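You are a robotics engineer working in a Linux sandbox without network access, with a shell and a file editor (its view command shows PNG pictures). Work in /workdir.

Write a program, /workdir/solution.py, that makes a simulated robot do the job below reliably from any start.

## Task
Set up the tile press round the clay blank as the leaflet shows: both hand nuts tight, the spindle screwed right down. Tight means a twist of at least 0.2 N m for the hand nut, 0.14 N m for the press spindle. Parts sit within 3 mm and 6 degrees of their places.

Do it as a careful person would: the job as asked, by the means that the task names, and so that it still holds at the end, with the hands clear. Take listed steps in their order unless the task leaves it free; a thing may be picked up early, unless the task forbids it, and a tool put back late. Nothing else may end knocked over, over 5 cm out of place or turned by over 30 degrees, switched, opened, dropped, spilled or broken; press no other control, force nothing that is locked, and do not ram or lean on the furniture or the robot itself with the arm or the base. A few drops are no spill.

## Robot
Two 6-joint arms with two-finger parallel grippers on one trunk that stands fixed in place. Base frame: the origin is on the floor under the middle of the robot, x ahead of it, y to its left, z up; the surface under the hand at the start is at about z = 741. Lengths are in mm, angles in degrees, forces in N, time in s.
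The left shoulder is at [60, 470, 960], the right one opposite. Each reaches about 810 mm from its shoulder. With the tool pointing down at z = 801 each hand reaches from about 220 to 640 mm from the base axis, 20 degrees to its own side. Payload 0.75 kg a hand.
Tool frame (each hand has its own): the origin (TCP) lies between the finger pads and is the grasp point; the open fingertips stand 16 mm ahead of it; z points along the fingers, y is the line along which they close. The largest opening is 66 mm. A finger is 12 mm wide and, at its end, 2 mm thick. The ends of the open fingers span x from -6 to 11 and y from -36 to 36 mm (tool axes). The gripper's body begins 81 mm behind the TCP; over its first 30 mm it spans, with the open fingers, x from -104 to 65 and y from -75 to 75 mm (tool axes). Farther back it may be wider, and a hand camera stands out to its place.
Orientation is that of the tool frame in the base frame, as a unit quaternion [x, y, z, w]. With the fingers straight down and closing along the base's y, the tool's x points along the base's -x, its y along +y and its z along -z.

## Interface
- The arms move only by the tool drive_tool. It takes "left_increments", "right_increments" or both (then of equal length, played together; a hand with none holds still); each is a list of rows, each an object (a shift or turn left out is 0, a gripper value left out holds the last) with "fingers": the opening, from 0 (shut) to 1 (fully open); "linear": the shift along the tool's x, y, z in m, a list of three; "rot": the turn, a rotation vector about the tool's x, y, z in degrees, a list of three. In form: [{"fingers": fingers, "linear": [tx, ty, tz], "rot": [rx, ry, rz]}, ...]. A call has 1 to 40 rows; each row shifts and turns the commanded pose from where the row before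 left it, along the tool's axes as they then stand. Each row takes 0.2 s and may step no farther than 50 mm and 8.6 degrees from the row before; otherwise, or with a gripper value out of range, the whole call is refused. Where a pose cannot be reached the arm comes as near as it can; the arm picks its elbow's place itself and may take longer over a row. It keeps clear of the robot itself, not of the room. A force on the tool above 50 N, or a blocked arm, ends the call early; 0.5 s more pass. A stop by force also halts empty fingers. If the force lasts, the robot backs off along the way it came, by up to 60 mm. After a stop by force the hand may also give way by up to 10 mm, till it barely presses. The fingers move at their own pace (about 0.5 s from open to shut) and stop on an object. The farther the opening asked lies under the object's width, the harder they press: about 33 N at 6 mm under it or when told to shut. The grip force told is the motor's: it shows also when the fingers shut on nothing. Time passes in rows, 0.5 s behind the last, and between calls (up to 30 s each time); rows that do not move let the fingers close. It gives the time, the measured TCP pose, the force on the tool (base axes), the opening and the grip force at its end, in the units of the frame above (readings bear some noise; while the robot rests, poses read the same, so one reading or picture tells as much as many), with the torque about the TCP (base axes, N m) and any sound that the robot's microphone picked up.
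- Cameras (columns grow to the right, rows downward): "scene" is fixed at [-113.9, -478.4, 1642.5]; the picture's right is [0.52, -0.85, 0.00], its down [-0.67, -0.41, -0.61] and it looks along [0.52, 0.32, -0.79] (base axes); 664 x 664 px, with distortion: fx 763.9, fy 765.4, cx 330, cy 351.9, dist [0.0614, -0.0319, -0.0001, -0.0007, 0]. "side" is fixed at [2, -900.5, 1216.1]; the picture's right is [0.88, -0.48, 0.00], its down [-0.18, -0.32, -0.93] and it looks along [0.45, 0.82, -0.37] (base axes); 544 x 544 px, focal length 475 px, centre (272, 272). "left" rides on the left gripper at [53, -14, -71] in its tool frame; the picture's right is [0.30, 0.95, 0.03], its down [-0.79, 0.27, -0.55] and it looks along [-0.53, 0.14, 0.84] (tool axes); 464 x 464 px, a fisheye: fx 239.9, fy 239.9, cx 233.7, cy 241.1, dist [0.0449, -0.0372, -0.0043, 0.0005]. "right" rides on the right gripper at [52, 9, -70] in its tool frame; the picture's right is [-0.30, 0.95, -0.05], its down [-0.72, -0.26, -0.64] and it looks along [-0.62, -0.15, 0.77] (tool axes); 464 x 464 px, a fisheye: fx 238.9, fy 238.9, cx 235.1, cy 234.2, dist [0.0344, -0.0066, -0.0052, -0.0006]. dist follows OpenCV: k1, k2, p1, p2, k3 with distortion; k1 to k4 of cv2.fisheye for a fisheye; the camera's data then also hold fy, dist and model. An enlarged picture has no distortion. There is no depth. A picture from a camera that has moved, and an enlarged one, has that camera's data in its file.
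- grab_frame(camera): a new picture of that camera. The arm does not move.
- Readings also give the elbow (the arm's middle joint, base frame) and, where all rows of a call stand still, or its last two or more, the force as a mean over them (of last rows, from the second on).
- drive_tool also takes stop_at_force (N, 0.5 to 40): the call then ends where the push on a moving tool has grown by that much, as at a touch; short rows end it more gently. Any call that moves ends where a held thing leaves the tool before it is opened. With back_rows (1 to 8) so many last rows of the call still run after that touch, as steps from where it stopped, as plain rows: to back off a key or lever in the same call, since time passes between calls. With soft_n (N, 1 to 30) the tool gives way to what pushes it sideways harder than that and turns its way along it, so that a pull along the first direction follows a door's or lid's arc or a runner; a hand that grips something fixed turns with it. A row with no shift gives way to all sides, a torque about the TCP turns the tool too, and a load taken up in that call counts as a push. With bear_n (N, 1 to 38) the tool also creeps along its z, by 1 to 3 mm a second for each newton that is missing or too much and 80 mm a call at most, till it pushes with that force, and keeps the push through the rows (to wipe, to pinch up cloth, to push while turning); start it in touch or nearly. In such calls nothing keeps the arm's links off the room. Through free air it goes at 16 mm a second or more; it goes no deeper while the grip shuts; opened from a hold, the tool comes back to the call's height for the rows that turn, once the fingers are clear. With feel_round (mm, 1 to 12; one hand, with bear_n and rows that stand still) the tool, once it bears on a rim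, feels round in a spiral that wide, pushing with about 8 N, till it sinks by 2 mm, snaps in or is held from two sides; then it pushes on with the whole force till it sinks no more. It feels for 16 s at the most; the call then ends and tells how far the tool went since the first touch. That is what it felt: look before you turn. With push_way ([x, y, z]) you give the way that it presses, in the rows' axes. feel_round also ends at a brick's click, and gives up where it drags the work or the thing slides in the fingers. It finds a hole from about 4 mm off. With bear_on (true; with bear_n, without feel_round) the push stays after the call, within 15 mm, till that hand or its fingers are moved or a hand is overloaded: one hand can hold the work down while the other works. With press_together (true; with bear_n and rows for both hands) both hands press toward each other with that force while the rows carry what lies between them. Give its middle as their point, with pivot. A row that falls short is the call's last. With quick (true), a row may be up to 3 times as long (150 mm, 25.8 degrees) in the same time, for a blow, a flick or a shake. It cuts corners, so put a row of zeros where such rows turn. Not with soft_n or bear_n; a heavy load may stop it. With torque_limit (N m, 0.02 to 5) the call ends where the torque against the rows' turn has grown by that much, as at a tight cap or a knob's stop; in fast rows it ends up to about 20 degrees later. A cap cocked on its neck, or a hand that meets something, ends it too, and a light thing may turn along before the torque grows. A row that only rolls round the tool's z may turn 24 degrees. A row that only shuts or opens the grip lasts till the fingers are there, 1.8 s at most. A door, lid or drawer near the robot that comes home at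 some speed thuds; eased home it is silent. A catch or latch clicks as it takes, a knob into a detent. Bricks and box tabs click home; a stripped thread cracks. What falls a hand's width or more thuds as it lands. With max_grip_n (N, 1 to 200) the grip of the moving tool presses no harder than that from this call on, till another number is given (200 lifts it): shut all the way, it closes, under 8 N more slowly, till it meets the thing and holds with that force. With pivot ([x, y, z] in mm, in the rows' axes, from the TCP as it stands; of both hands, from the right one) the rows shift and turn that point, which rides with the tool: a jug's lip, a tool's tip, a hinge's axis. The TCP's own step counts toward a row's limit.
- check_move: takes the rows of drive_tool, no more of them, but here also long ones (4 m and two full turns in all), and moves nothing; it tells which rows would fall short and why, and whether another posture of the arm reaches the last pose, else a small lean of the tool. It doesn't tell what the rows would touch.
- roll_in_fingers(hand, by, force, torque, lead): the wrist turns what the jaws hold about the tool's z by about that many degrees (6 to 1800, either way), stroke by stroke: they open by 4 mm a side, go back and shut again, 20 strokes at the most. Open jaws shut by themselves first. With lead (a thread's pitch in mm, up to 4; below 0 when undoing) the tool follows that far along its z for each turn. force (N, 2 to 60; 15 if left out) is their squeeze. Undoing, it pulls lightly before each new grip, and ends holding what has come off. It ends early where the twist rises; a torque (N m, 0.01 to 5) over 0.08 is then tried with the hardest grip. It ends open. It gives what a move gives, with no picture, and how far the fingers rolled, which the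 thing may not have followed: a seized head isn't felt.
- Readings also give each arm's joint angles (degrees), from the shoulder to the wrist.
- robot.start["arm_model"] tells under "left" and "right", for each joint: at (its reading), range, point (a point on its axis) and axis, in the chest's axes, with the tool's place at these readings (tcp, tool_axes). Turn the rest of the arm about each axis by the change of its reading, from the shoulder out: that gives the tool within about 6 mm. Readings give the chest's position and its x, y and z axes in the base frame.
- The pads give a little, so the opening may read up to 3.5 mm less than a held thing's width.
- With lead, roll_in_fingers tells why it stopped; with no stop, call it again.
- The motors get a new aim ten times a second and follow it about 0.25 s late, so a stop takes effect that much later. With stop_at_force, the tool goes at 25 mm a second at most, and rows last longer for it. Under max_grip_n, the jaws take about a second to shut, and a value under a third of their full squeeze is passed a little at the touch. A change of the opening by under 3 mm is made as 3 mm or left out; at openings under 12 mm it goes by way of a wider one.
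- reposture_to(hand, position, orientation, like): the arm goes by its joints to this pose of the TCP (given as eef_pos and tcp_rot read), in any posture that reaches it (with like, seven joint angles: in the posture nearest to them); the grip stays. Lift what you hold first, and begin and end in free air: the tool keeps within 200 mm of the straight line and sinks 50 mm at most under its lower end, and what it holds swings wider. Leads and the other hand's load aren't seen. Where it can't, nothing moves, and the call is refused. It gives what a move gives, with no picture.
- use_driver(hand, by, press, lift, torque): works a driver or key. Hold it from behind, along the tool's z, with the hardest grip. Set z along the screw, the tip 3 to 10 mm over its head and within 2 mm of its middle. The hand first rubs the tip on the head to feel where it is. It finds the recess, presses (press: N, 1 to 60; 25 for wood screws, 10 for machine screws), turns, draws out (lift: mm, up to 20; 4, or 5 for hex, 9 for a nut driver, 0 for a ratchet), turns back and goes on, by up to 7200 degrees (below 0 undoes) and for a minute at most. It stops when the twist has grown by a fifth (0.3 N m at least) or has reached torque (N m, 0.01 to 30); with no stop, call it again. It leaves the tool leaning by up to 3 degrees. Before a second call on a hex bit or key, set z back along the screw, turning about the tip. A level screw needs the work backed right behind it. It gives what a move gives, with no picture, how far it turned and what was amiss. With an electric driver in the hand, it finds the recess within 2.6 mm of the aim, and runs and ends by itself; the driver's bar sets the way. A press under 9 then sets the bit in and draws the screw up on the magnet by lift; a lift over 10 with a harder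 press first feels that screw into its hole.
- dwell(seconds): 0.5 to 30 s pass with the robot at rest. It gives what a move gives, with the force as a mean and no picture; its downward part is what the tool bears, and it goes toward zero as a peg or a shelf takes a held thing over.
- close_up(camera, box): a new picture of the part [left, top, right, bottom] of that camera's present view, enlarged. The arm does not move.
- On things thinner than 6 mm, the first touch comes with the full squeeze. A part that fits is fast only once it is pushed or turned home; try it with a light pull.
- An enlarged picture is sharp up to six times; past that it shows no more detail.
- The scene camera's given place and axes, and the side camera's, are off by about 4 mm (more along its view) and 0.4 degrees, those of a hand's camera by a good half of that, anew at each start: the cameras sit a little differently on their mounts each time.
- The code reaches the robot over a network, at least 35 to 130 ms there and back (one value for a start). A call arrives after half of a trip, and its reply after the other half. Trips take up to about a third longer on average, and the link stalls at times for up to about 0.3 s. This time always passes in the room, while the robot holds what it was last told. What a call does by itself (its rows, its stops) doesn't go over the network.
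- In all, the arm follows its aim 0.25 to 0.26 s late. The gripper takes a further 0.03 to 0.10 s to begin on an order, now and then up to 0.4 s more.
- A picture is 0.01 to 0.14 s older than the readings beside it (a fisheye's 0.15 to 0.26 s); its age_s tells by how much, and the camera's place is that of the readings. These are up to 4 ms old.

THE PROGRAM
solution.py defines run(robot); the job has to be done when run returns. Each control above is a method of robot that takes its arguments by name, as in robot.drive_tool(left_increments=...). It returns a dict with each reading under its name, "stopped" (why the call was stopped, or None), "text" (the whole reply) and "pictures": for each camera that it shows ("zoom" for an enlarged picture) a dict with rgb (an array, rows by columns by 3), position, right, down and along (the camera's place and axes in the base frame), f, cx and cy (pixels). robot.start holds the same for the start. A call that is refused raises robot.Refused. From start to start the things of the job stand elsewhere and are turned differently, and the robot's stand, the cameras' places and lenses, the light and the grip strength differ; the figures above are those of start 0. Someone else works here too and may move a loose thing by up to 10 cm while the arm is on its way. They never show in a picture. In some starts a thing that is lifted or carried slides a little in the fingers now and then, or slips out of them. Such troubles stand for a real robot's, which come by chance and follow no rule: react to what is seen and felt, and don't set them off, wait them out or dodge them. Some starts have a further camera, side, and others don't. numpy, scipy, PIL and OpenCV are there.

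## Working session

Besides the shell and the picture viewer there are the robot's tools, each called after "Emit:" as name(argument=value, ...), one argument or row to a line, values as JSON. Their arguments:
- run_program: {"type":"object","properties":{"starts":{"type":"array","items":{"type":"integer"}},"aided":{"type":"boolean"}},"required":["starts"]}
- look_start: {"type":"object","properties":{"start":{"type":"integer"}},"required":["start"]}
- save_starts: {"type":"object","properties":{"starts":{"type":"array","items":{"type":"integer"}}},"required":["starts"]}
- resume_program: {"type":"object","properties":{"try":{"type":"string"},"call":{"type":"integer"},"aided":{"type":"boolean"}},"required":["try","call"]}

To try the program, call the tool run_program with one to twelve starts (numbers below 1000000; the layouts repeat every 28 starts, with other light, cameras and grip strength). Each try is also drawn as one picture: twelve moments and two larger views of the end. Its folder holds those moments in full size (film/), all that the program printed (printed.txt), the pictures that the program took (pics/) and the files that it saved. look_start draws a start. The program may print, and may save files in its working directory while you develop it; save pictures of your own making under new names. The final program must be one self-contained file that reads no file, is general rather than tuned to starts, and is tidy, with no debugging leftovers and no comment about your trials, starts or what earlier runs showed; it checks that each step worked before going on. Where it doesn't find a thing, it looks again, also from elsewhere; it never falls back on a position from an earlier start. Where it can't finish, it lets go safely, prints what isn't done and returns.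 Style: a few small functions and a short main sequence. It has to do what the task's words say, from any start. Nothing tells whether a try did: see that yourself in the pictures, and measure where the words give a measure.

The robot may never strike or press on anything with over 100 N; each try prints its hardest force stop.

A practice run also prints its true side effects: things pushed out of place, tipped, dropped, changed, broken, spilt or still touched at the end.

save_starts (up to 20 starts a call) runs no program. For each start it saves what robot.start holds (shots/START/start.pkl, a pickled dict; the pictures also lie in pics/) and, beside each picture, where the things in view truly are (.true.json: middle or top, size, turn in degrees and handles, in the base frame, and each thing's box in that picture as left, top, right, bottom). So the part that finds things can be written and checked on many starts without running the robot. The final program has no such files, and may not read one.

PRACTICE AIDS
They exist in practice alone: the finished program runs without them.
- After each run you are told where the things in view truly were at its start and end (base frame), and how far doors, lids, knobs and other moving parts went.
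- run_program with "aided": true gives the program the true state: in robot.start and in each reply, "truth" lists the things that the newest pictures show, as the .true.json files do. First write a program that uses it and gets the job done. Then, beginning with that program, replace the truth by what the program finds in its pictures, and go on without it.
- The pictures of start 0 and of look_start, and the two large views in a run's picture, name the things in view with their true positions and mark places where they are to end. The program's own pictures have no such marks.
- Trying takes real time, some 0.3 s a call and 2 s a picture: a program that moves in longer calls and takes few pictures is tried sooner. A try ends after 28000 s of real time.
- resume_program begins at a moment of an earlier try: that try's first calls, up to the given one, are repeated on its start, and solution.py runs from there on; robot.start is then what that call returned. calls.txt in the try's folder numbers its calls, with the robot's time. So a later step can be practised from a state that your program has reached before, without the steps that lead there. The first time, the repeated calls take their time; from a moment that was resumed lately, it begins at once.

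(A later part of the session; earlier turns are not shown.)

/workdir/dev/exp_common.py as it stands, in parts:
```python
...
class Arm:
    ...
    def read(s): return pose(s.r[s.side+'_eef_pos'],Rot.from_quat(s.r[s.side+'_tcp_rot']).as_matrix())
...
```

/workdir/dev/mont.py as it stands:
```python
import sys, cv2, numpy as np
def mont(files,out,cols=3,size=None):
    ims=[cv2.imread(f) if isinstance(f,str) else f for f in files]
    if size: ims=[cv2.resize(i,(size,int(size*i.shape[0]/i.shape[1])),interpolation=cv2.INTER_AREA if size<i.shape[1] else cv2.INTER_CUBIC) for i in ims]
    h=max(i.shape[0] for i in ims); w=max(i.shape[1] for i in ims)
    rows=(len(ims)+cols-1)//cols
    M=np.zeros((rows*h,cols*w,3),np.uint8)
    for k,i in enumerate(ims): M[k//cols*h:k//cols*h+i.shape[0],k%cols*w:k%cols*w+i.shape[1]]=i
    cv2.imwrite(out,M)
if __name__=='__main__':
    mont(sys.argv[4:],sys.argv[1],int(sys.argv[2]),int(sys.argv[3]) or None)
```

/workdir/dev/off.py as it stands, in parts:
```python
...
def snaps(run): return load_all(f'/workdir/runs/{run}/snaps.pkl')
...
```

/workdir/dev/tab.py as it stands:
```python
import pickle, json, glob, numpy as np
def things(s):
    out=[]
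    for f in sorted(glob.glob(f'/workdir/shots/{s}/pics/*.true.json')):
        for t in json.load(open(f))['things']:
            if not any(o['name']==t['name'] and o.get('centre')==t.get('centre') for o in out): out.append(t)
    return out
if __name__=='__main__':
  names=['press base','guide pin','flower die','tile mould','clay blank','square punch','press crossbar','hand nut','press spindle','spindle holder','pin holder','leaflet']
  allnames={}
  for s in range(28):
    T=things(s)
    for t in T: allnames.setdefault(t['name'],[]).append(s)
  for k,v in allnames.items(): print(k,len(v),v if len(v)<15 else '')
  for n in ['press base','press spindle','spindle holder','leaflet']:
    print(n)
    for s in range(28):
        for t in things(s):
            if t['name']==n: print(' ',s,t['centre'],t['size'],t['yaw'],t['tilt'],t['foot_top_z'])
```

View /workdir/start0/pics/000_scene.png

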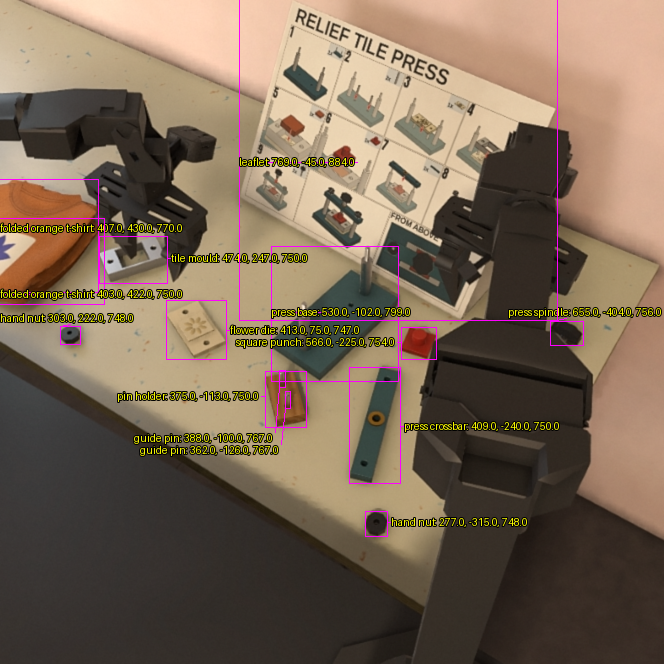

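```bash
cd /workdir && cat dev/off.py dev/t_plan.py dev/st.py dev/sm.py; ls runs | tail -30; ls shots | tr '\n' ' '; ls runs/022_start0 | head -20; ls runs/022_start0 | tail -12
```

```text
import sys,glob,pickle,time,types,os
sys.path.insert(0,'/workdir/dev')
from mont import mont
from tab import things
for f in sorted(glob.glob('/workdir/src/*.py')): exec(compile(open(f).read(),f,'exec'))
np.set_printoptions(suppress=True,precision=2,linewidth=200)
SV=[1,4,5,7,9,14,18,26]
def load_survey(s,path=None):
    d=pickle.load(open(path or f'/workdir/runs/010_start{s}/survey.pkl','rb'))
    rob=types.SimpleNamespace(start=d['start']); arms={k:Arm(rob,k) for k in('left','right')}; views=[]
    for r in d['views']:
        a=arms[r['side']]; v=View(a,r['pic']); v.joints,v.opening=r['joints'],r['opening']; v.frame=a.tool(v.joints)@a.mount; views.append(v)
    return list(arms.values()),views,d['start']
def draw(view,members,frame,img=None,col=(0,255,0),k=2,blockers=()):
    if img is None: img=cv2.resize(view.rgb[...,::-1],None,fx=k,fy=k,interpolation=cv2.INTER_CUBIC)
    for sh,loc in members:
        _,px,_,_=view.outline(sh,frame@loc,blockers)
        for p in px: cv2.circle(img,tuple(int(v) for v in ((p+.5)*k-.5)*16),14,col,-1,cv2.LINE_AA,4)
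    return img
def calibrated(s,path=None):
    arms,views,st=load_survey(s,path); c=f'/tmp/cal_{(path or str(s)).replace("/","_")}.pkl'
    wide=[v for v in views if v.fisheye is not None]
    if not os.path.exists(c):
        for a in arms: calibrate_camera([v for v in views if v.arm is a and v.fisheye is None][0])
        for v in wide: v.frame=v.arm.tool(v.joints)@v.arm.mount
        tz=calibrate_arms(arms,wide); pickle.dump(([(a.trim,a.bracket) for a in arms],tz,np.median(abs(DEBUG['miss']))),open(c,'wb'))
    cal,tz,DEBUG['med']=pickle.load(open(c,'rb'))
    for a,(t,b) in zip(arms,cal): a.trim,a.bracket=t,b
    for v in wide: v.frame=v.arm.tool(v.joints)@v.arm.mount
    return arms,wide,st,tz
ALLSV=sorted(glob.glob('/workdir/runs/*/survey.pkl'))
def startof(p): return int(p.split('start')[1].split('/')[0])
exec(open('/workdir/dev/hooks.py').read())
def show_trace(run,t0,t1):
    T=load_all(f'/workdir/runs/{run}/trace.pkl'); f=lambda v:' '.join(f'{x:5.2f}' for x in v)
    for a,b in zip(T,T[1:]):
        if t0<=b['t']<=t1: print(f"{b['t']:.0f}",[w for w in b['who'] if w not in('follow','line')][-1][:6].ljust(6),b['rows'],'dcmd',f((b['cmd']-a['cmd'])[:5]),'| lag',f((b['read']-b['cmd'])[:5]),'| dtip',' '.join(f'{x:4.1f}' for x in b['tip']-a['tip']))
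def off_bench(run):
    rob=types.SimpleNamespace(start=pickle.load(open(f'/workdir/runs/{run}/survey.pkl','rb'))['start']); return Bench(rob)
def snap_view(bench,rec):
    dev_restore(bench,rec['state']); r=rec['view']; a=bench.arms[r['side']=='right']
    v=View(a,dict(r['pic'],rgb=cv2.imdecode(r['pic']['rgb'],1))); v.joints,v.opening,v.frame=r['joints'],r['opening'],r['frame']; return v
def snaps(run): return load_all(f'/workdir/runs/{run}/snaps.pkl')
def quiet(): LOGFILE[:]=[open('/dev/null','w')]
exec(open('/workdir/dev/off.py').read())
NAME={'base':'press base','crossbar':'press crossbar','punch':'square punch','mould':'tile mould','clay':'clay blank','die':'flower die','spindle':'press spindle','nut':'hand nut','pin':'guide pin'}
def truth_bench(s):
    rob=types.SimpleNamespace(start=pickle.load(open(f'/workdir/shots/{s}/start.pkl','rb'))); b=Bench(rob); T=things(s)
    t=[t for t in T if t['name']=='press base'][0]; b.scale=t['size'][0]/200; b.table=t['foot_top_z'][0]; b.clutter[:]=0
    for k in dict.fromkeys(LOOSE+['pin']):
        for t in [t for t in T if t['name']==NAME.get(k,k)]:
            P=Part(k,b.scale); P.frame=shift(*t['centre'][:2],b.table)@spin(t['yaw'])@(shift(z=4.5) if k=='pin' else P.rests[-1 if t['tilt']==90 else 0]); b.parts.append(P)
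    lf=[t for t in T if t['name']=='leaflet']; n=turn(Z*((lf[0]['yaw']+90+90)%180-90))[:,0] if lf else X
    front=min((p.points@n).min() for p in b.parts)-15; b.area=GROUND@n>front
    for t in T:
        if t['name'] not in NAME.values() and 'holder' not in t['name']:
            c=np.array(t['corners']) if 'corners' in t else apply(pose(t['centre'])@spin(t.get('yaw',0)),box(*[(-v/2,v/2) for v in t['size']])) if 'size' in t else None
            if c is not None: b.clutter[footprint(c)]=50
    return b
EV=[]
def pick(bench,arm,part,g): EV.append(part.kind[:3]+arm.side[0].upper()+str(int(round(leaning(part.frame@part.known_grasps[0][g])))))
def put(bench,arm,frame): CUR[0].frame=frame; EV[-1]+='>'
CUR=[None]
def persist(step,bench,part,*d):
    CUR[0]=part
    if step is drag_base:
        way=d[0]; post,end=(apply(f,X*POSTS[1]*bench.scale) for f in (way[0],way[-1])); arm,g=drag_grasp(bench,post,end-post+10*unit(end-post)); EV.append(f'D{len(way)-1}{arm.side[0].upper()}{int(leaning(g))}'); part.frame=way[-1]; WAYS.append(way)
    else: step(bench,part,*d)
def pic(b):
    h=b.heights(); im=np.dstack([np.where(h>0,np.clip(150-h,0,255),230)]*3).astype(np.uint8); im[~b.area]=(120,120,200); return im
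if __name__=='__main__':
  quiet(); ims=[]
  for s in map(int,sys.argv[1:]):
    b=truth_bench(s); EV.clear(); WAYS=[]; t0=time.time(); im=pic(b)
    try:
        bring_base_within_reach(b); EV.append('|%.1f'%strain(b,np.array([flat(b.base.middle)]),np.array([flat(b.base.frame[:,0])]))[0])
        for p in b.parts: im[cells(p.shape.visible(p.frame,p.middle+Z*1e4)[0])]=(0,160,0)
        for w in WAYS[:-1]: im[cells(b.base.shape.visible(w[-1],w[-1][:3,3]+Z*1e4)[0])]=(255,0,0)
        for kind,x,z,entry in STEPS:
            part=next((p for p in b.all(kind) if p.place is None),None)
            if part is None: continue
            CUR[0]=part; drop=CLAY_DROP*(kind=='clay'); places=pose(b.scale*(X*x+Z*(z+drop)))@np.array(part.twins)
            try: arm,g=fetch(b,part,b.base.frame@places,seat_costs(b,part,places))
            except Trouble as e: EV.append('!!!'+kind); g=0
            part.place=shift(z=-drop*b.scale)@places[g]; part.frame=b.base.frame@part.place
    except Exception as e: EV.append('!!!'+repr(e)); traceback.print_exc() if not isinstance(e,(Trouble,Lost)) else 0
    print(s,' '.join(EV),'t%d'%(time.time()-t0),flush=True); im=im[::-1,::-1][40:,70:-70].copy(); cv2.putText(im,str(s),(5,20),0,.7,(0,0,255),2); ims.append(im)
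  while len(ims)%4: ims.append(ims[0]*0)
  cv2.imwrite(f'/tmp/v/plan{sys.argv[1]}.png',np.vstack([np.hstack(ims[i:i+4]) for i in range(0,len(ims),4)]))
import sys,re,glob
# compact insertion statistics
for d in sorted(sum([glob.glob(f'/workdir/runs/{a}*') for a in sys.argv[1:]],[]),key=lambda p:(p.split('_')[0],int(p.split('start')[1]))):
    o=d.split('/')[-1].replace('_start',':')+' '; cur=''
    for l in open(d+'/log.txt'):
        w=l.split()
        if len(w)<2: continue
        if w[1]=='lined': cur+='L'
        elif w[1]=='felt' and 'feel_round' in l: cur+='f'
        elif w[1]=='TROUBLE': cur+='!'
        elif w[1]=='mounted': o+=f'{w[2][:3]}:{cur}{w[3][1:]} '; cur=''
        elif w[1]=='twists': v=[float(x) for x in re.findall(r'\[(.*?)\]',l)[0].split()]; o+=f'T{max(v):.2f}/{len(v)-1} '
    print(o+cur)
import sys,cv2
sys.path.insert(0,'/workdir/dev')
from mont import mont
# sm.py run cols crop(x0,y0,x1,y1|-) size n...
run,cols,crop,size=sys.argv[1:5]
ims=[cv2.imread(f'/workdir/runs/{run}/s{int(n):03d}.jpg') for n in sys.argv[5:]]
if crop!='-':
    a,b,c,d=map(int,crop.split(',')); ims=[i[b:d,a:c] for i in ims]
mont(ims,'/tmp/m.png',int(cols),int(size))
010_start14
010_start18
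010_start26
010_start4
010_start5
010_start7
010_start9
011_start1
011_start26
011_start9
012_start1
013_start1
014_start1
015_start1
016_start1
016_start9
017_start1
018_start1
019_start1
020_start1
021_start1
022_start0
022_start12
022_start18
022_start2
022_start26
022_start4
022_start7
022_start9
023_start9
0 1 10 1021 11 12 13 14 15 16 17 18 19 2 20 21 22 23 24 25 26 27 28 3 35 4 49 5 56 6 63 7 8 9 calls.txt
film
film.png
log.txt
marks.pkl
pics
printed.txt
s001.jpg
s002.jpg
s003.jpg
s004.jpg
s005.jpg
s006.jpg
s007.jpg
s008.jpg
s009.jpg
s010.jpg
s011.jpg
s012.jpg
s013.jpg
s191.jpg
s192.jpg
s193.jpg
s194.jpg
s195.jpg
s196.jpg
s197.jpg
s198.jpg
snaps.pkl
solution.py
survey.pkl
trace.pkl
```

```bash
cd /workdir && python3 dev/st.py 022; for s in 9 12 18; do echo == $s; grep -n "TROUBLE\|GIVEN" runs/022_start$s/log.txt | head -20; done; grep -v snap runs/022_start0/log.txt | sed -n 1,150p | cut -c1-170
```

```text
022:0 pin:L.63 pin:L.37 die:L.73 mou:L.76 cla:L.76 pun:L.7 cro:Lf.78 nut:Lf.65 T0.43/3 nut:LfLf.65 T0.46/3 spi:Lf.49 T0.73/7 
022:2 pin:L.67 pin:L.63 die:L.75 mou:L.81 cla:L.79 pun:L.61 cro:Lf.8 nut:Lf.71 T0.43/3 nut:L.62 T0.42/4 spi:LfL.29 T0.43/6 
022:4 pin:Lf.39 pin:L.59 die:L.71 mou:L.8 cla:L.79 pun:Lf.36 cro:L.81 nut:Lf.72 T0.44/5 nut:Lf.65 T0.40/4 spi:!L.66 T0.53/8 
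022:7 pin:L.63 pin:L.57 die:L.76 mou:L.79 cla:L.8 pun:L.74 cro:L.85 nut:L.76 T0.41/4 nut:L.76 T0.50/5 spi:!L.45 T0.50/10 
022:9 pin:Lf.65 pin:L.64 die:L.75 mou:L.83 cla:!L.78 pun:L.68 cro:L.84 nut:Lf.59 T0.41/12 nut:!LfLfLf.65 T0.42/5 !!!!!!
022:12 pin:L.61 pin:L.57 die:!L.7 mou:!L.91 cla:L.76 pun:L.63 LfLfLfLf!LfLfLfLf!LfLfLfLf!LfLfLfLf!LfLfLfLf!LfLfLfLf!
022:18 pin:Lf.66 pin:Lf.64 die:L.74 mou:L.9 L!
022:26 pin:!L.37 pin:L.56 die:L.66 mou:L.75 cla:L.62 pun:L.63 cro:!L.71 nut:L.68 T0.44/3 nut:L.58 T0.45/3 spi:L.41 T0.45/7 
== 9
184:368 TROUBLE the clay is not where it was
391:719 TROUBLE the fingers did not get hold of the nut
538:1013 TROUBLE the right arm was stopped: stopped in row 13 (right hand): the held thing left the tool; the commanded pose is now the measured one
578:1091 TROUBLE the fingers did not get hold of the spindle
599:1145 TROUBLE the fingers did not get hold of the spindle
620:1198 TROUBLE the fingers did not get hold of the spindle
641:1252 TROUBLE the fingers did not get hold of the spindle
662:1306 TROUBLE the fingers did not get hold of the spindle
666:1328 GIVEN UP Traceback (most recent call last):
== 12
113:248 TROUBLE the left arm was stopped: stopped in row 6 (left hand): the held thing left the tool; the commanded pose is now the measured one
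168:367 TROUBLE the mould is not where it was
347:631 TROUBLE the crossbar does not go in
430:771 TROUBLE the crossbar does not go in
512:903 TROUBLE the crossbar does not go in
594:1040 TROUBLE the crossbar does not go in
678:1187 TROUBLE the crossbar does not go in
759:1325 TROUBLE the crossbar does not go in
768:1354 GIVEN UP Traceback (most recent call last):
== 18
249:503 TROUBLE the left arm was stopped: stopped in row 1 (left hand): the force on the tool passed its limit at 50 N (the readings are from after the stop); the commanded pose is now the measured one
253:589 GIVEN UP Traceback (most recent call last):
71 found base 0.63
71 found crossbar 0.87
71 found base 0.73
71 found crossbar 0.9
71 found base 0.74
71 found crossbar 0.9
71 found punch 0.78
71 found mould 0.79
71 found pin holder 0.75
71 found clay 0.75
71 found spindle holder 0.77
71 found die 0.63
71 found nut 0.79
71 found nut 0.71
71 found spindle 0.6
71 MARK survey
71 drags 4.69 [11, 12]
71 plan crossbar 0.0 now 0.0 direct 0.0 arm 1 goal [290.   -75.05 744.53] lean 0.32 0.32 w 29.92
107 locate crossbar 0.9 [-0.3   0.41  0.41 -0.02  0.1  -0.02]
109    lower [-1.54 -0.49 -1.92 -0.01 -0.04  0.29]
110 locate crossbar 0.89 [ 0.25  0.07 -0.14  0.02 -0.11  0.03]
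112    lower [ 0.5   0.2   0.26 -0.05  0.36  0.1 ]
113 locate crossbar 0.92 [-0.04 -0.09  0.    0.01 -0.07 -0.06]
113 pick crossbar off [ 0.44  0.13  0.24 -0.04  0.3  -0.07]
114 gripped 29.4 29.92 32.9
117 hold crossbar 0.84 [-0.13 -0.26  0.11 -0.07 -0.15 -0.02] 0.84 [-0.16 -0.27  0.19 -0.07 -0.21 -0.03]
122 hold crossbar 0.82 [ 0.53  0.14  0.64 -0.02  0.18 -0.04] 0.84 [ 0.01  0.01  1.61  0.18 -0.24 -0.1 ]
124    lower [ 0.59  0.37  0.6   0.15  0.02 -0.02]
129 locate crossbar 0.86 [ 0.1  -0.46 -1.01  0.13  0.01  0.15]
129 drags 3.69 [11, 12]
129 plan punch 0.12 now 0.09 direct 0.12 arm 1 goal [365.02 -29.97 744.11] lean 10.12 10.12 w 20.57
142 locate punch 0.78 [ 0.92  0.28 -1.09  0.04  0.06 -0.07]
143    lower [-0.   -0.8  -4.13  0.1   0.03 -0.68]
144 locate punch 0.7 [-0.01  0.01  0.53 -0.   -0.02  0.04]
146    lower [ 0.29 -0.45 -1.68 -0.04  0.19  0.21]
147 locate punch 0.7 [ 0.12  0.01  0.08  0.01 -0.04 -0.07]
147 pick punch off [ 0.35 -0.43 -1.61 -0.03  0.16  0.14]
148 gripped 19.1 20.57 33.4
151 hold punch 0.31 [-0.32 -0.21 -0.06  0.15  0.07 -0.12] 0.74 [-0.5  -0.35 -1.15  0.13  1.51 -1.45]
156 hold punch 0.2 [ 0.08 -0.06  0.02 -0.02 -0.05 -0.07] 0.72 [ 0.21 -0.04  4.67 -0.5  -2.86 -2.89]
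158    lower [-0.68  1.93  1.34 -0.29 -0.16  0.11]
163 locate punch 0.71 [-0.06 -0.01 -1.56 -0.21 -0.45  1.25]
163 drags 2.69 [11, 12]
163 drag grasp 0.16 1 lean 5.35 along 0.99 [   0. -120.    0.]
172 locate base 0.77 [ 0.26  0.43 -0.03 -0.2   0.33 -0.16]
174    lower [-2.1  -1.44 -4.07 -0.17  0.19 -0.06]
175    lower [0.47 0.85 0.08 0.07 0.21 0.01]
176 locate base 0.72 [ 0.38  0.03  0.33 -0.02 -0.07  0.06]
181    lower [-0.48 -0.31 -1.54 -0.09 -0.18  0.17]
182 locate base 0.71 [0.34 0.15 0.01 0.03 0.07 0.01]
183 post 16.6
189 dragged [-19.84 -85.53  -0.88   1.19   0.07   5.44] 16.8 [-3.4 11.5  0.8]
207 search base 150 0.73
207 drag error [-12.37  16.71   1.55   0.07  -0.38  -7.58] turn 38.95
207 drags 1.3 [13]
207 drag grasp 0.08 1 lean 0.38 along -0.99 [-98.99 -98.99   0.  ]
217 locate base 0.74 [-0.11  0.61  0.43 -0.18 -0.06  0.16]
219    lower [ 1.45  0.27  0.77 -0.02 -0.03  0.08]
220 locate base 0.74 [-0.05 -0.06  0.24  0.   -0.03 -0.07]
225    lower [ 1.15 -0.    0.47  0.35 -0.18  0.08]
226 locate base 0.64 [-0.2   0.66 -0.46  0.13  0.23  0.05]
227 post 16.6
234 dragged [-95.17 -91.25  -1.37   0.77  -1.12   1.13] 16.8 [ 9.   6.9 -2.8]
248 search base 150 0.7
248 drag error [-2.54 -1.41  0.05  0.02 -0.37 -0.11] turn 12.03
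248 drags 0.0 []
248 MARK step 0 pin
248 plan pin 0.06 now 0.03 direct 0.06 arm 1 goal [ 431.38 -207.67  751.29] lean 9.96 10.31 w 7.48
257 locate pin 0.69 [-4.63 -1.46  0.08 -0.08  0.07 -2.82]
259    lower [ 0.68 -1.99 -2.06 -0.48  0.32  0.17]
260 locate pin 0.73 [ 0.1   0.52  0.21 -0.02  0.05 -0.14]
262    lower [ 0.38 -0.81  0.67  0.02 -0.09  0.03]
263 locate pin 0.69 [ 0.13 -0.03 -0.19 -0.11 -0.04  0.09]
263 pick pin off [ 0.48 -0.77  0.5  -0.09 -0.12  0.12]
264 gripped 6.2 7.48 32.8
267 hold pin 0.5 [-0.34 -0.02 -0.07 -0.29  0.14  0.46] 0.51 [-0.58 -0.02 -0.23 -0.35 -0.35  0.29]
274 hold pin 0.5 [-0.16 -0.05  0.01  0.04 -0.12 -0.07] 0.5 [-0.52 -0.14  0.29  0.12 -0.37 -0.1 ]
274 locate base 0.71 [-0.26  0.24  0.72 -0.06  0.38  0.06]
275    lower [ 1.57 -0.31  1.66  0.35 -0.14 -0.7 ]
277    lower [-1.72 -1.53 -1.05 -0.3   0.11  0.09]
278    lower [ 0.45  1.45 -0.31  0.23  0.04  0.02]
280    lower [ 0.56  1.35 -0.4   0.21  0.03  0.35]
280 lined 11.97 [ 1.28  0.87 18.37  0.19 -0.1  -0.35] [-0.5 -0.3  1.7]
283 felt {'seconds': np.float64(2.5207540184615387)} [-1.14  0.59 -1.2   0.13  0.08  0.04] [-1.2  0.4  8.2] 
284 locate base 0.73 [ 0.46 -0.06  0.3  -0.23 -0.21  0.08]
284 seen [-0.81  0.36 -1.53 -0.18  0.05 -0.04]
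288 locate base 0.65 [-0.31 -0.16 -0.11  0.11  0.04 -0.05]
288 mounted pin 0.63 [0.4  0.93 0.02 0.65 0.06 0.22]
288 MARK step 1 pin
288 plan pin 0.31 now 0.01 direct 0.31 arm 1 goal [ 373.26 -248.65  752.  ] lean 4.86 4.98 w 7.48
295 locate pin 0.68 [-0.55 -0.08  1.88  0.06 -0.09  0.49]
297    lower [-1.66 -1.23  0.29 -0.16  0.15 -0.25]
298 locate pin 0.57 [-0.38 -0.48 -1.31 -0.01  0.04 -0.21]
300    lower [ 1.19  0.61  1.55 -0.05 -0.22 -0.33]
301    lower [ 0.36  0.44 -1.05  0.08  0.26  0.11]
303 locate pin 0.64 [-0.29 -0.42 -1.01  0.05  0.04 -0.1 ]
303 pick pin off [ 0.67  0.01 -0.89  0.06  0.21  0.01]
304 gripped 6.2 7.48 33.2
307 hold pin 0.35 [-0.11  0.07  0.02 -0.14 -0.36 -0.15] 0.42 [-3.84 -0.17 -2.97 -0.09 -7.54 -0.01]
313 hold pin 0.49 [-0.11 -0.09 -0.05 -0.31  0.   -0.26] 0.5 [ 6.35  0.01  0.08 -0.48  9.56  0.1 ]
313 locate base 0.7 [ 0.03  0.24 -0.22  0.08 -0.25 -0.01]
314    lower [-1.11  0.36  0.6  -0.07  0.2   0.23]
316    lower [ 0.29  0.33  0.61 -0.08 -0.29 -0.38]
316 lined 11.97 [ 0.52 -0.02 17.36 -0.23 -0.19  0.38] [-0.9  0.7  1.2]
319 felt {'seconds': np.float64(2.5207540184615387)} [-0.75  0.47 -2.06 -0.2  -0.04  0.27] [ 0.2 -0.2 10.5] 
320 locate base 0.57 [-0.23 -0.14  0.16  0.    0.34 -0.03]
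320 seen [-0.99  0.49 -2.38 -0.    0.24  0.3 ]
324 locate base 0.68 [ 0.21  0.07 -0.02  0.05 -0.37 -0.06]
324 mounted pin 0.37 [ 0.1   0.47  0.7   0.26 -0.19  0.55]
324 MARK step 2 die
324 plan die 1.29 now 0.06 direct 1000.01 arm 0 via [380.    45.   744.07] lean 0.04 0.04 w 52.37
337 locate die 0.79 [-0.19 -0.61  0.34  0.12 -0.   -0.11]
339    lower [-3.36 -2.56 -3.8   0.21  0.14 -0.36]
340    lower [-0.9  -2.5   2.66 -0.02 -0.14 -0.1 ]
341 locate die 0.79 [ 0.13 -0.19 -0.02  0.01  0.01  0.06]
342    lower [-0.74 -0.98 -0.18 -0.14  0.07 -0.05]
343 locate die 0.77 [-0.17  0.12  0.07  0.04 -0.   -0.06]
343 pick die off [-0.67 -0.64 -0.01 -0.1   0.07 -0.11]
345 gripped 51.3 52.37 33.4
348 hold die 0.72 [-0.23  0.1   0.13 -0.18 -0.21  0.18] 0.72 [-0.35  0.14  0.28 -0.3  -0.56  0.21]
352 hold die 0.69 [ 0.08  0.   -0.08 -0.19 -0.15 -0.02] 0.7 [ 0.11  0.04 -0.14 -0.45 -0.1  -0.02]
353    lower [-0.32 -3.97  1.45 -0.83 -0.36  0.07]
358 locate die 0.77 [ 0.04  0.09 -0.4  -0.08 -0.19  0.07]
358 plan die 0.41 now 0.38 direct 0.41 arm 1 goal [ 402.15 -227.96  764.37] lean 10.16 9.68 w 52.37
373 locate die 0.76 [ 1.53  0.92 -0.06 -0.09  0.23 -0.06]
374    lower [-2.74  1.06 -0.45  0.04  0.01  0.09]
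375 locate die 0.74 [ 0.1   0.1  -0.17 -0.01  0.06  0.13]
377    lower [-0.68  2.32  2.09  0.58 -0.27  0.33]
378    lower [-1.77 -2.5  -1.07 -0.57  0.34  0.39]
380    lower [-0.65 -0.91 -0.36 -0.26  0.07 -0.18]
381 locate die 0.75 [ 0.23 -0.   -0.02 -0.   -0.06  0.02]
381 pick die off [-0.44 -0.71  0.15 -0.27  0.12 -0.15]
382 gripped 51.3 52.37 33.2
385 hold die 0.7 [ 0.01 -0.27 -0.02 -0.04 -0.11  0.07] 0.7 [-0.   -0.27 -0.05 -0.1  -0.26  0.06]
393 hold die 0.71 [ 0.18  0.16 -0.29 -0.18  0.02  0.15] 0.71 [ 0.26  0.19 -0.42 -0.45  0.24  0.09]
393 locate base 0.58 [-0.14  0.07  0.18 -0.1   0.15 -0.06]
395    lower [ 1.26  1.58  2.83  0.53 -0.58  0.07]
397    lower [-2.47 -0.9   0.18 -0.08  0.19  0.1 ]
398    lower [-1.05  0.53  0.76 -0.16  0.41 -0.14]
400    lower [ 0.11 -0.04 -0.95 -0.13 -0.07 -0.03]
400 lined 30.58 [ 0.06 -0.1  37.53 -0.15  0.02  0.03] [0.4 0.2 1.4]
404 felt {'seconds': np.float64(3.9522387815384623)} [-1.21  0.36 -0.59  0.05  0.12 -0.28] [-0.7  0.2  8.1] 
405 locate base 0.58 [ 0.41  0.13  0.29  0.09 -0.01  0.07]
405 seen [-0.82  0.21 -0.97  0.12  0.06 -0.35]
409 locate base 0.62 [-0.01 -0.2   0.28 -0.04 -0.07 -0.08]
409 mounted die 0.73 [-0.7   0.18 -0.26  0.01  0.48 -0.2 ]
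409 MARK step 3 mould
409 plan mould 1.11 now 0.0 direct 1000.0 arm 0 via [379.98  75.   744.11] lean 0.11 0.11 w 52.37
421 locate mould 0.77 [-0.63  0.46  0.16 -0.1  -0.01 -0.47]
423    lower [-5.33  1.06 -1.82  0.02  0.38 -0.15]
```

```bash
cd /workdir && grep -v snap runs/022_start9/log.txt | awk '$1>=695 && $1<=790' | cut -c1-200; echo; grep -v snap runs/022_start9/log.txt | awk '$1>=975 && $1<=1100' | cut -c1-220; echo; grep -v snap runs/022_start18/log.txt | awk '$1>=470 && $1<=600' | cut -c1-220
```

```text
695 MARK step 8 nut
695 plan nut 0.69 now 0.25 direct 0.69 arm 1 goal [413.08  81.57 853.67] lean 29.98 30.11 w 27.39
707 locate nut 0.72 [ 1.31  0.04 -0.79 -0.   -0.01  0.94]
707    lower [ -6.53  10.11 -24.01   0.48   0.37   3.41]
708    lower [ -6.43  10.31 -24.41   0.48   0.37   3.41]
710    lower [ -7.01   9.34 -24.54   0.64   0.36   2.81]
711    lower [ -6.42   5.52 -26.12   0.27  -0.06   1.18]
712 locate nut 0.72 [-0.07  0.1   0.2  -0.02  0.   -0.67]
713    lower [ -6.07   3.91 -40.09   0.13   0.08   0.2 ]
715    lower [ -5.02   2.67 -39.91  -0.19  -0.02   0.27]
716    lower [ -3.94   2.74 -41.18  -0.07   0.23   0.67]
717    lower [ -3.55   1.63 -41.68  -0.05   0.2    0.53]
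718 locate nut 0.71 [ 0.15 -0.22  0.02  0.    0.    0.21]
718 pick nut off [ -3.46   1.32 -41.64  -0.05   0.2    0.74]
719 gripped 0.0 27.39 25.7
719 TROUBLE the fingers did not get hold of the nut
719    TRUTH hand nut [509.0, 195.0, 857.0] 166.0 0 [849.0, 865.0] {}
719    TRUTH hand nut [283.0, -160.0, 745.0] 157.0 0 [737.0, 753.0] {}
735 search nut 150 0.76
735 plan nut 0.69 now 0.25 direct 0.69 arm 1 goal [413.08  81.57 853.67] lean 29.98 30.11 w 27.39
741 locate nut 0.7 [-0.05 -1.13  0.59 -0.01  0.01 -1.05]
743    lower [ 0.4   0.54 -0.63  0.06  0.13  0.21]
744 locate nut 0.76 [-0.2   0.05  0.57 -0.    0.   -0.3 ]
745    lower [ 0.31  1.67  1.31  0.21 -0.2  -0.04]
747    lower [-0.42  0.49 -0.53 -0.11  0.2   0.19]
748 locate nut 0.69 [ 0.04 -0.01  0.5   0.01  0.   -0.14]
748 pick nut off [-0.46  0.31  0.66  0.05  0.04  0.1 ]
749 gripped 26.5 27.39 32.9
752 hold nut 0.81 [ 0.2  -0.11 -0.25  0.04  0.06  0.26] 0.81 [ 0.65 -0.1  -0.27  0.02  1.75  0.43]
759 hold nut 0.78 [ 0.14  0.06 -0.23  0.08  0.14  0.03] 0.79 [ 0.2   0.08 -0.42  0.13  0.02 -0.03]
759 locate base 0.71 [ 3.96 -2.55  0.65  0.17 -0.16 -3.36]
761    lower [ 1.53 -0.71  1.07 -0.32 -0.35 -0.12]
762    lower [ 1.49  0.08 -0.17  0.16 -0.23  0.17]
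764    lower [-0.22 -1.12 -2.81 -0.63  0.43 -0.25]
765    lower [-1.42  1.    1.27  0.17 -0.31 -0.18]
765 lined 5.44 [-0.1   1.72 10.19 -0.12 -0.33  0.18] [ 0.1 -0.1  1.2]
768 felt {'seconds': np.float64(2.0183612061538465)} [-2.79  2.15  5.3  -0.21  0.51 -0.42] [1.8 2.3 6.6] 
769 locate base 0.74 [ 0.04 -0.13 -0.36  0.04  0.01 -0.2 ]
769 seen [-2.99  2.29  5.68 -0.18  0.48 -0.22]
786 felt {'feel_round': 4} [-10.93  12.03   0.92  -0.07   0.46  -0.29] [0.3 0.4 5.5] the right tool went : [12.4, -0.1, -4.9]
787 locate base 0.69 [ 0.18 -0.24  0.16 -0.06 -0.03 -0.02]
787 seen [-10.96  11.89   0.73  -0.13   0.48  -0.27]
790 hold nut 0.77 [ 0.12 -0.03 -0.15  0.08  0.06  0.08] 0.78 [ 0.29 -0.04 -0.18  0.19  0.63  0.11]
790 locate base 0.65 [-0.25  0.18  0.2   0.07  0.06  0.01]

975 stop -20.55 [ 0.04 -0.01 -0.15] row 8 (left hand): the torque grew by the amount asked
980 twists [0.   0.28 0.36 0.37 0.39 0.42] 26.6 
980 stroke 142.21 0.0 0.42 [-0.09 -0.04  0.42] [-0.6  0.2  0.5] 26.6
983 MARK step 9 spindle
983 plan spindle 1.88 now 0.0 direct 3.29 arm 1 via [350.31 -36.87 739.63] lean 1.89 1.89 w 47.46
998 locate spindle 0.65 [-0.78  1.14 -1.88 -0.02 -0.02 -0.55]
1000    lower [-1.64 -0.48 -2.29 -0.48  0.11  0.32]
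1001 locate spindle 0.62 [-0.33 -0.38  0.42 -0.08 -0.06  0.08]
1003    lower [-0.16 -0.71  0.05 -0.21  0.05  0.04]
1004 locate spindle 0.54 [ 0.21 -0.03  0.13  0.03  0.03 -0.45]
1004 pick spindle off [-0.01 -0.31  1.63 -0.08  0.02 -0.51]
1006 gripped 45.9 47.46 32.7
1009 hold spindle 0.52 [-0.63  0.2   0.05  0.   -0.28 -0.03] 0.59 [-1.41  0.22  0.84 -0.01 -0.44 -0.09]
1013 TROUBLE the right arm was stopped: stopped in row 13 (right hand): the held thing left the tool; the commanded pose is now the measured one
1013    TRUTH press spindle [384.0, -66.0, 753.0] 46.0 73 [716.0, 790.0] {}
1027 search spindle 150 0.57
1027 plan spindle 1.82 now 0.0 direct 3.31 arm 1 via [355.89 -25.46 739.71] lean 3.18 3.18 w 47.46
1037 locate spindle 0.67 [ 5.19  0.87 -0.81  0.08 -0.   -3.65]
1039    lower [ 0.46 -0.72  0.34 -0.11  0.16 -0.15]
1040 locate spindle 0.6 [-0.37  0.37 -0.36  0.03 -0.    0.14]
1042    lower [ 1.62  0.32  0.69 -0.05  0.01  0.21]
1044    lower [-0.32 -0.7  -0.5  -0.12  0.1  -0.02]
1045 locate spindle 0.65 [ 0.34 -0.49  0.07 -0.05  0.01 -0.76]
1045 pick spindle off [-0.81 -1.15 -0.38 -0.17  0.12 -0.77]
1046 gripped 46.1 47.46 32.8
1049 hold spindle 0.55 [-0.04  0.06  0.06 -0.02 -0.07 -0.05] 0.55 [-0.46 -0.02  0.91 -0.07  0.01 -0.  ]
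1054 hold spindle 0.53 [-0.03  0.22  0.04  0.01  0.1   0.13] 0.57 [-0.51  0.33  0.83  0.01  0.59 -0.15]
1056    lower [-0.33 -1.62 -1.74 -0.42 -0.04  0.19]
1061 locate spindle 0.61 [-0.08 -0.54 -0.01  0.    0.01  0.04]
1061 plan spindle 1.12 now 0.65 direct 1.12 arm 0 goal [458.23 137.1  818.86] lean 48.44 24.91 w 47.46
1076 locate spindle 0.62 [-0.39 -0.84  1.38 -0.   -0.01 -0.62]
1077    lower [-16.11 -10.24 -46.65  -0.73   0.36  -2.45]
1078    lower [-13.96  -6.83 -47.81  -0.56   0.6   -1.63]
1080    lower [ -0.96  -2.39 -46.19  -0.23  -0.12  -0.55]
1081    lower [  0.43  -0.97 -45.94  -0.12  -0.15   0.02]
1082 locate spindle 0.63 [-0.04 -0.93 -0.37 -0.02 -0.05 -0.57]
1084    lower [  0.58  -1.21 -79.71   0.36  -0.3   -0.55]
1085    lower [  7.98   0.33 -80.03  -1.    -0.2    1.33]
1087    lower [  5.93   0.81 -79.81  -0.13  -0.42   0.74]
1089    lower [  3.81  -1.43 -80.5   -0.21   0.07   0.03]
1090 locate spindle 0.65 [ 0.2   0.64  0.25 -0.01 -0.04  0.44]
1090 pick spindle off [  3.82  -1.24 -80.41  -0.23   0.03   0.46]
1091 gripped 0.0 47.46 26.3
1091 TROUBLE the fingers did not get hold of the spindle
1091    TRUTH press spindle [320.0, -13.0, 753.0] -84.0 73 [710.0, 796.0] {}

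470 locate base 0.58 [-0.03  0.16 -0.1   0.04  0.17  0.11]
470 seen [-0.23 -0.56 -1.05 -0.14 -0.19 -0.37]
475 locate base 0.59 [ 0.07  0.32  0.26  0.06 -0.04  0.01]
475 mounted mould 0.9 [-0.13 -0.27 -0.65  0.45 -0.95 -0.39]
475 MARK step 4 clay
475 plan clay 0.0 now 0.0 direct 0.0 arm 0 goal [547.28 317.95 778.62] lean 0.02 0.03 w 40.41
482 locate clay 0.75 [-0.34  0.72 -1.09  0.01  0.01 -0.01]
484    lower [-0.19  1.17 -0.99 -0.05  0.1  -0.16]
485 locate clay 0.76 [-0.31 -0.13 -0.12 -0.   -0.03 -0.13]
486    lower [ 0.08  0.76  0.15 -0.01  0.06 -0.13]
487 locate clay 0.73 [ 0.03  0.15  0.1   0.   -0.04 -0.06]
487 pick clay off [ 0.12  0.9   0.25 -0.01  0.03 -0.19]
489 gripped 40.0 40.41 3.3
492 hold clay 0.33 [ 0.6   0.12  0.04  0.06 -0.09 -0.18] 0.81 [-2.13  0.21 -2.45  0.14  0.87 -0.28]
497 hold clay 0.62 [ 0.16 -0.04 -0.1  -0.06 -0.37 -0.3 ] 0.68 [-0.03  0.07  0.22  0.03 -1.98  0.18]
497 locate base 0.64 [-0.12 -0.13  0.15 -0.13  0.08  0.08]
499    lower [-0.73 -0.05 -2.03  0.02 -0.07 -0.17]
501    lower [-0.23  0.08  0.19  0.17 -0.24  0.16]
501 lined 4.23 [-0.09 -0.22 10.03  0.24  0.17 -0.16] [-0.8  0.7  1.7]
503 TROUBLE the left arm was stopped: stopped in row 1 (left hand): the force on the tool passed its limit at 50 N (the readings are from after the stop); the commanded pose is now the measured one
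503    TRUTH clay blank [546.0, 324.0, 775.0] -179.0 0 [770.0, 780.0] {}
520 search clay 150 0.02
589 search clay 2000 0.37
589 GIVEN UP Traceback (most recent call last):
```

```bash
cd /workdir && grep -v snap runs/022_start12/log.txt | awk '$1>=520 && $1<=660' | cut -c1-220; cat runs/022_start18/printed.txt | head; cat runs/023_start9/log.txt | head -40
```

```text
522 locate base 0.67 [-0.02 -0.17 -0.06 -0.17  0.16 -0.04]
522 mounted punch 0.63 [-0.41  0.61  0.42 -1.19  1.34  0.35]
522 MARK step 6 crossbar
522 plan crossbar 0.0 now 0.0 direct 0.0 arm 1 goal [ 473.44 -202.74  835.34] lean 0.17 0.33 w 29.83
530 locate crossbar 0.89 [ 0.65 -0.86  0.09  0.04 -0.04  0.04]
532    lower [-0.43 -0.2  -0.92 -0.05 -0.13 -0.17]
533 locate crossbar 0.85 [ 0.03  0.51 -0.05  0.1  -0.01 -0.04]
535    lower [ 0.17  1.09  0.76  0.26 -0.26 -0.11]
536 locate crossbar 0.86 [ 0.06 -0.05  0.31 -0.07 -0.02  0.08]
536 pick crossbar off [ 0.15  0.99  1.19  0.19 -0.27 -0.02]
537 gripped 29.5 29.83 32.8
540 hold crossbar 0.76 [-0.3  -0.4  -0.25 -0.01 -0.19 -0.13] 0.76 [-0.23 -0.36 -0.44  0.06 -0.13 -0.05]
548 hold crossbar 0.85 [ 0.02  0.07 -0.1  -0.   -0.25 -0.12] 0.85 [ 0.04  0.08 -0.14 -0.03 -0.29 -0.12]
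548 locate base 0.71 [ 0.44  0.12 -1.67  0.31  0.13 -0.19]
550    lower [-0.08  0.59 -2.17 -0.28  0.05 -0.09]
551    lower [-0.25  0.67  1.15 -0.05 -0.08 -0.08]
551 lined 26.57 [ 0.51  0.5  31.42 -0.1   0.02  0.08] [-1.2 -0.3 -0.1]
556 felt {'seconds': np.float64(3.6437456984615393)} [-0.16  0.96 26.83 -0.11  0.17 -0.05] [-2.1 -0.6  7.2] 
557 locate base 0.71 [ 0.47  0.17 -3.85  0.01 -0.07  0.3 ]
557 seen [ 0.12  0.72 30.68 -0.17  0.13 -0.35]
567 felt {'feel_round': 4} [ 2.91 -1.36  4.97 -0.38 -2.84  0.38] [1.6 0.5 5.9] the right tool went : [-2.5, -0.9, -25.6] / row 1 (right hand): SANK
568 locate base 0.62 [ 0.11 -0.45  0.22  0.07 -0.15  0.33]
568 seen [ 2.29 -1.37  4.76 -0.5  -2.96  0.06]
571 hold crossbar 0.71 [ 0.11  0.01 -0.14  0.02  1.14  0.02] 0.83 [ 0.32 -0.16 -0.12  0.3   2.27 -0.06]
571 locate base 0.73 [-0.13  0.26 -0.5  -0.09  0.18 -0.35]
573    lower [ 0.14 -0.26 -0.56 -0.25  0.09  0.04]
573 lined 26.57 [-0.2  -0.24 33.12 -0.02  0.26 -0.04] [-0.8 -0.4 -0.7]
578 felt {'seconds': np.float64(3.6437456984615393)} [-0.1  -0.12 31.    0.14  0.29  0.04] [-1.9 -1.   5. ] 
579 locate base 0.75 [ 0.12 -0.28 -0.83  0.08 -0.03  0.02]
579 seen [-0.48 -0.35 31.82  0.15  0.2   0.02]
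586 felt {'feel_round': 4} [ 0.51 -0.95  5.93 -0.02  0.05  0.26] [-1.9 -0.9  3.8] the right tool went : [-1.2, -0.7, -25.6] / row 1 (right hand): SANK
587 locate base 0.62 [ 0.1  -0.01  0.74  0.02  0.14 -0.06]
587 seen [ 0.59 -1.27  5.19  0.11  0.08  0.32]
591 hold crossbar 0.83 [-0.12  0.1  -0.05 -0.04 -0.51  0.2 ] 0.81 [-0.13  0.11 -0.04 -0.07 -0.6   0.18]
591 locate base 0.74 [-0.09 -0.15 -1.09 -0.04 -0.14 -0.  ]
593    lower [ 0.14 -0.07  0.11  0.13 -0.06 -0.04]
593 lined 26.57 [-0.   -0.16 32.46  0.   -0.14  0.03] [ 0.5  0.3 -0.7]
597 felt {'seconds': np.float64(3.6437456984615393)} [ 0.38 -0.65 31.08 -0.09 -0.07  0.12] [-4.8 -2.2  9.8] 
598 locate base 0.75 [ 0.43  0.14 -0.29  0.03 -0.01  0.04]
598 seen [ 0.62 -1.   31.36 -0.08 -0.11  0.08]
606 felt {'feel_round': 4} [ 2.8  -1.21  6.9   0.28 -1.51 -0.  ] [ 0.1 -1.2  4.8] the right tool went : [-1.1, -1.5, -24.6] / row 1 (right hand): SANK
607 locate base 0.63 [-0.09 -0.09  0.88  0.06 -0.09  0.17]
607 seen [ 2.54 -1.06  6.02  0.21 -1.6  -0.17]
611 hold crossbar 0.83 [ 0.16  0.02 -0.07 -0.01  0.92 -0.  ] 0.83 [ 0.21  0.06 -0.15 -0.1   1.07  0.03]
611 locate base 0.75 [ 0.31  0.05 -2.14 -0.02  0.11  0.22]
613    lower [-0.04 -0.4  -1.34 -0.02  0.17 -0.05]
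613 lined 26.57 [-0.39 -0.11 33.9   0.15  0.08  0.05] [0.  0.1 1.9]
617 felt {'seconds': np.float64(3.6437456984615393)} [-0.49 -0.02 33.72  0.12  0.25  0.05] [-1.  -0.1  6. ] 
618 locate base 0.75 [-0.46 -0.16  0.65 -0.   -0.02 -0.3 ]
618 seen [-0.83  0.38 33.07  0.1   0.24  0.35]
627 felt {'feel_round': 4} [ 1.3  -1.16  7.23 -0.52 -1.73 -0.03] [-1.4 -0.2  3.5] the right tool went : [-2.1, -0.7, -25.8] / row 1 (right hand): SANK
628 locate base 0.63 [-0.02 -0.52  0.2  -0.08  0.03 -0.2 ]
628 seen [ 1.   -1.42  7.02 -0.52 -1.65  0.17]
631 TROUBLE the crossbar does not go in
631    TRUTH press crossbar [476.0, -206.0, 886.0] 66.0 1 [877.0, 895.0] {}
641 hold crossbar 0.63 [ 0.28  0.03  0.4   0.22 -0.29  0.01] 0.84 [ 0.2  -0.1   2.15  0.05  1.83  0.18]
642    lower [ 0.47  4.2   2.43  0.28  0.09 -0.14]
647 locate crossbar 0.9 [-0.2  -0.06 -0.95 -0.93  0.93 -0.05]
Trying again, as the left arm was stopped: stopped in row 1 (left hand): the force on the tool passed its limit at 50 N (the readings are from after the stop); the commanded pose is now the measured one.
Given up, as the clay is nowhere to be seen. Not done: clay, punch, crossbar, nut, nut, spindle.
13    snap 1
17    snap 2
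```

```bash
cd /workdir && cat > /tmp/z.py <<'E'
exec(open('/workdir/dev/off.py').read())
for s in (0,2,4,7,9,12,18,26):
    S=snaps(f'022_start{s}'); o=''; last=None
    for a,b in zip(S,S[1:]):
        if a['tag']=='locate base':
            st=b['state']; ld=[x['load'] for x in a['state']['arms'] if x['load'] is not None]; k=st['parts'][ld[0]][0][:3] if ld else '-'
            if k!=last: o+=f' {k}{a["view"]["side"][0].upper()}:'
            last=k; o+=f"{st['parts'][0][1][2,3]-st['table']:.0f},"
    print(s,o.replace('-0,','0,')[:900]); print()
E
python3 /tmp/z.py
```

```text
0  -R:2,2,0,2,2,0, pinR:1,1, -R:1, pinR:1,1, -R:1, dieR:1,1, -R:2, mouR:1,1, -R:1, claR:1, -R:1, punR:2,1, -R:1, croR:0,1,1, -R:1, nutR:1,1,1, -R:1,2,3,3,2,2,2,1,1,1,2, nutR:1,1,1,1,1,0, -R:1,2,2,2,2,3,2,2,3,2,2, spiR:2,2,1, -R:2,2,2,2,1,2,2,2,2,2,2,

2  -L:1,1,0, pinL:2,2, -L:2, pinL:2,2, -L:2, dieL:2,2, -L:2, mouL:1,2, -L:1, claL:2, -L:2, punL:1,2, -L:2, croL:1,0,-1, -L:1, nutL:0,0,0, -L:0,1,1,1,0,1,1,1,1, nutL:1,1, -L:0,0,0,1,1,0,0,0,1, spiL:1,1,1,1,1, -L:1,1,1,1,2,2,2,1,

4  -R:0,0,0, pinL:1,1,1, -L:1, pinL:1,2, -L:2, dieL:1,2, -L:1, mouL:1,1, -L:1, claL:1, -L:1, punR:0,0,0, -R:0, croR:0,0, -R:-1, nutR:0,0,0, -R:0,0,0,0,0,1,0,0,0,0, nutR:0,1,1, -R:0,1,1,1,1,1,1,1,1,1, spiR:0,0, -R:0,0,0,0,1,1,0,0,1,1,1,

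7  -L:2,2,0,1,1,0, pinL:1,1, -L:1, pinL:1,1, -L:1, dieL:1,1, -L:1, mouL:1,1, -L:1, claL:1, -L:1, punL:1,1, -L:1, croL:-1,1, -L:1, nutL:1,1, -L:1,0,0,1,1,1,1,1,1, nutL:1,1, -L:0,1,1,1,1,1,1,1,1,1, spiL:1,0, -L:1,1,1,1,1,1,1,1,1,

9  -L:1,1,0,-1,0,0, pinL:0,1,0, -L:0, pinL:1,1, -L:0, dieL:1,1, -L:1, mouL:1,1, -L:1, claL:1, -L:1, punL:1,0, -L:0, croL:0,1, -L:1, nutL:0,0,1, -L:1,1,1,1,0,0,0,1,1,0,1, nutR:1,1,1,1,1,1,1,1,1, -R:1,1,0,0,0,-1,0,0,-1,0,0,

12  -R:1,1,0, pinR:1,1, -R:1, pinR:1,0, -R:1, dieR:1,2, -R:1, mouR:1,2, -R:2, claR:1, -R:1, punR:1,1, -R:1, croR:0,-4,-4,-4,-5,-5,-6,-6,-5,-7,-7,-6,-6,-7,-7,-7,-7,-7,-7,-7,-7,-7,-7,-7,-9,-7,-7,-7,-7,-6,-7,-7,-7,-6,-7,-6,-6,-6,-6,-7,-7,-7,-6,-7,-6,-7,-7,-6,-7,-7,-7,-7,-7,-7,-7,-6,-6,-7,-7,-6,-7,-6,-5,-6,-6,-5,-6,-6,-6,-6,-6,-7,

18  -L:1,1,0,1,1,0,1,0,0,0,0,0, pinL:0,0,0, -L:0, pinL:0,0,0, -L:0, dieL:0,0, -L:0, mouL:0,0, -L:0,

26  -L:2,2,0,2,2,0,1,2,0, pinL:2,2, -L:2, pinL:3,2, -L:3, dieL:2,3, -L:2, mouL:3,3, -L:3, claL:3, -L:3, punL:2,1, -L:1, croL:2,2, -L:2, nutL:2,2, -L:2,2,2,2,2,2,2,2,2,2, nutL:3,3, -L:3,3,3,3,3,3,4,4,4,4, spiL:2,3, -L:2,3,2,3,3,3,3,3,3,3,
```

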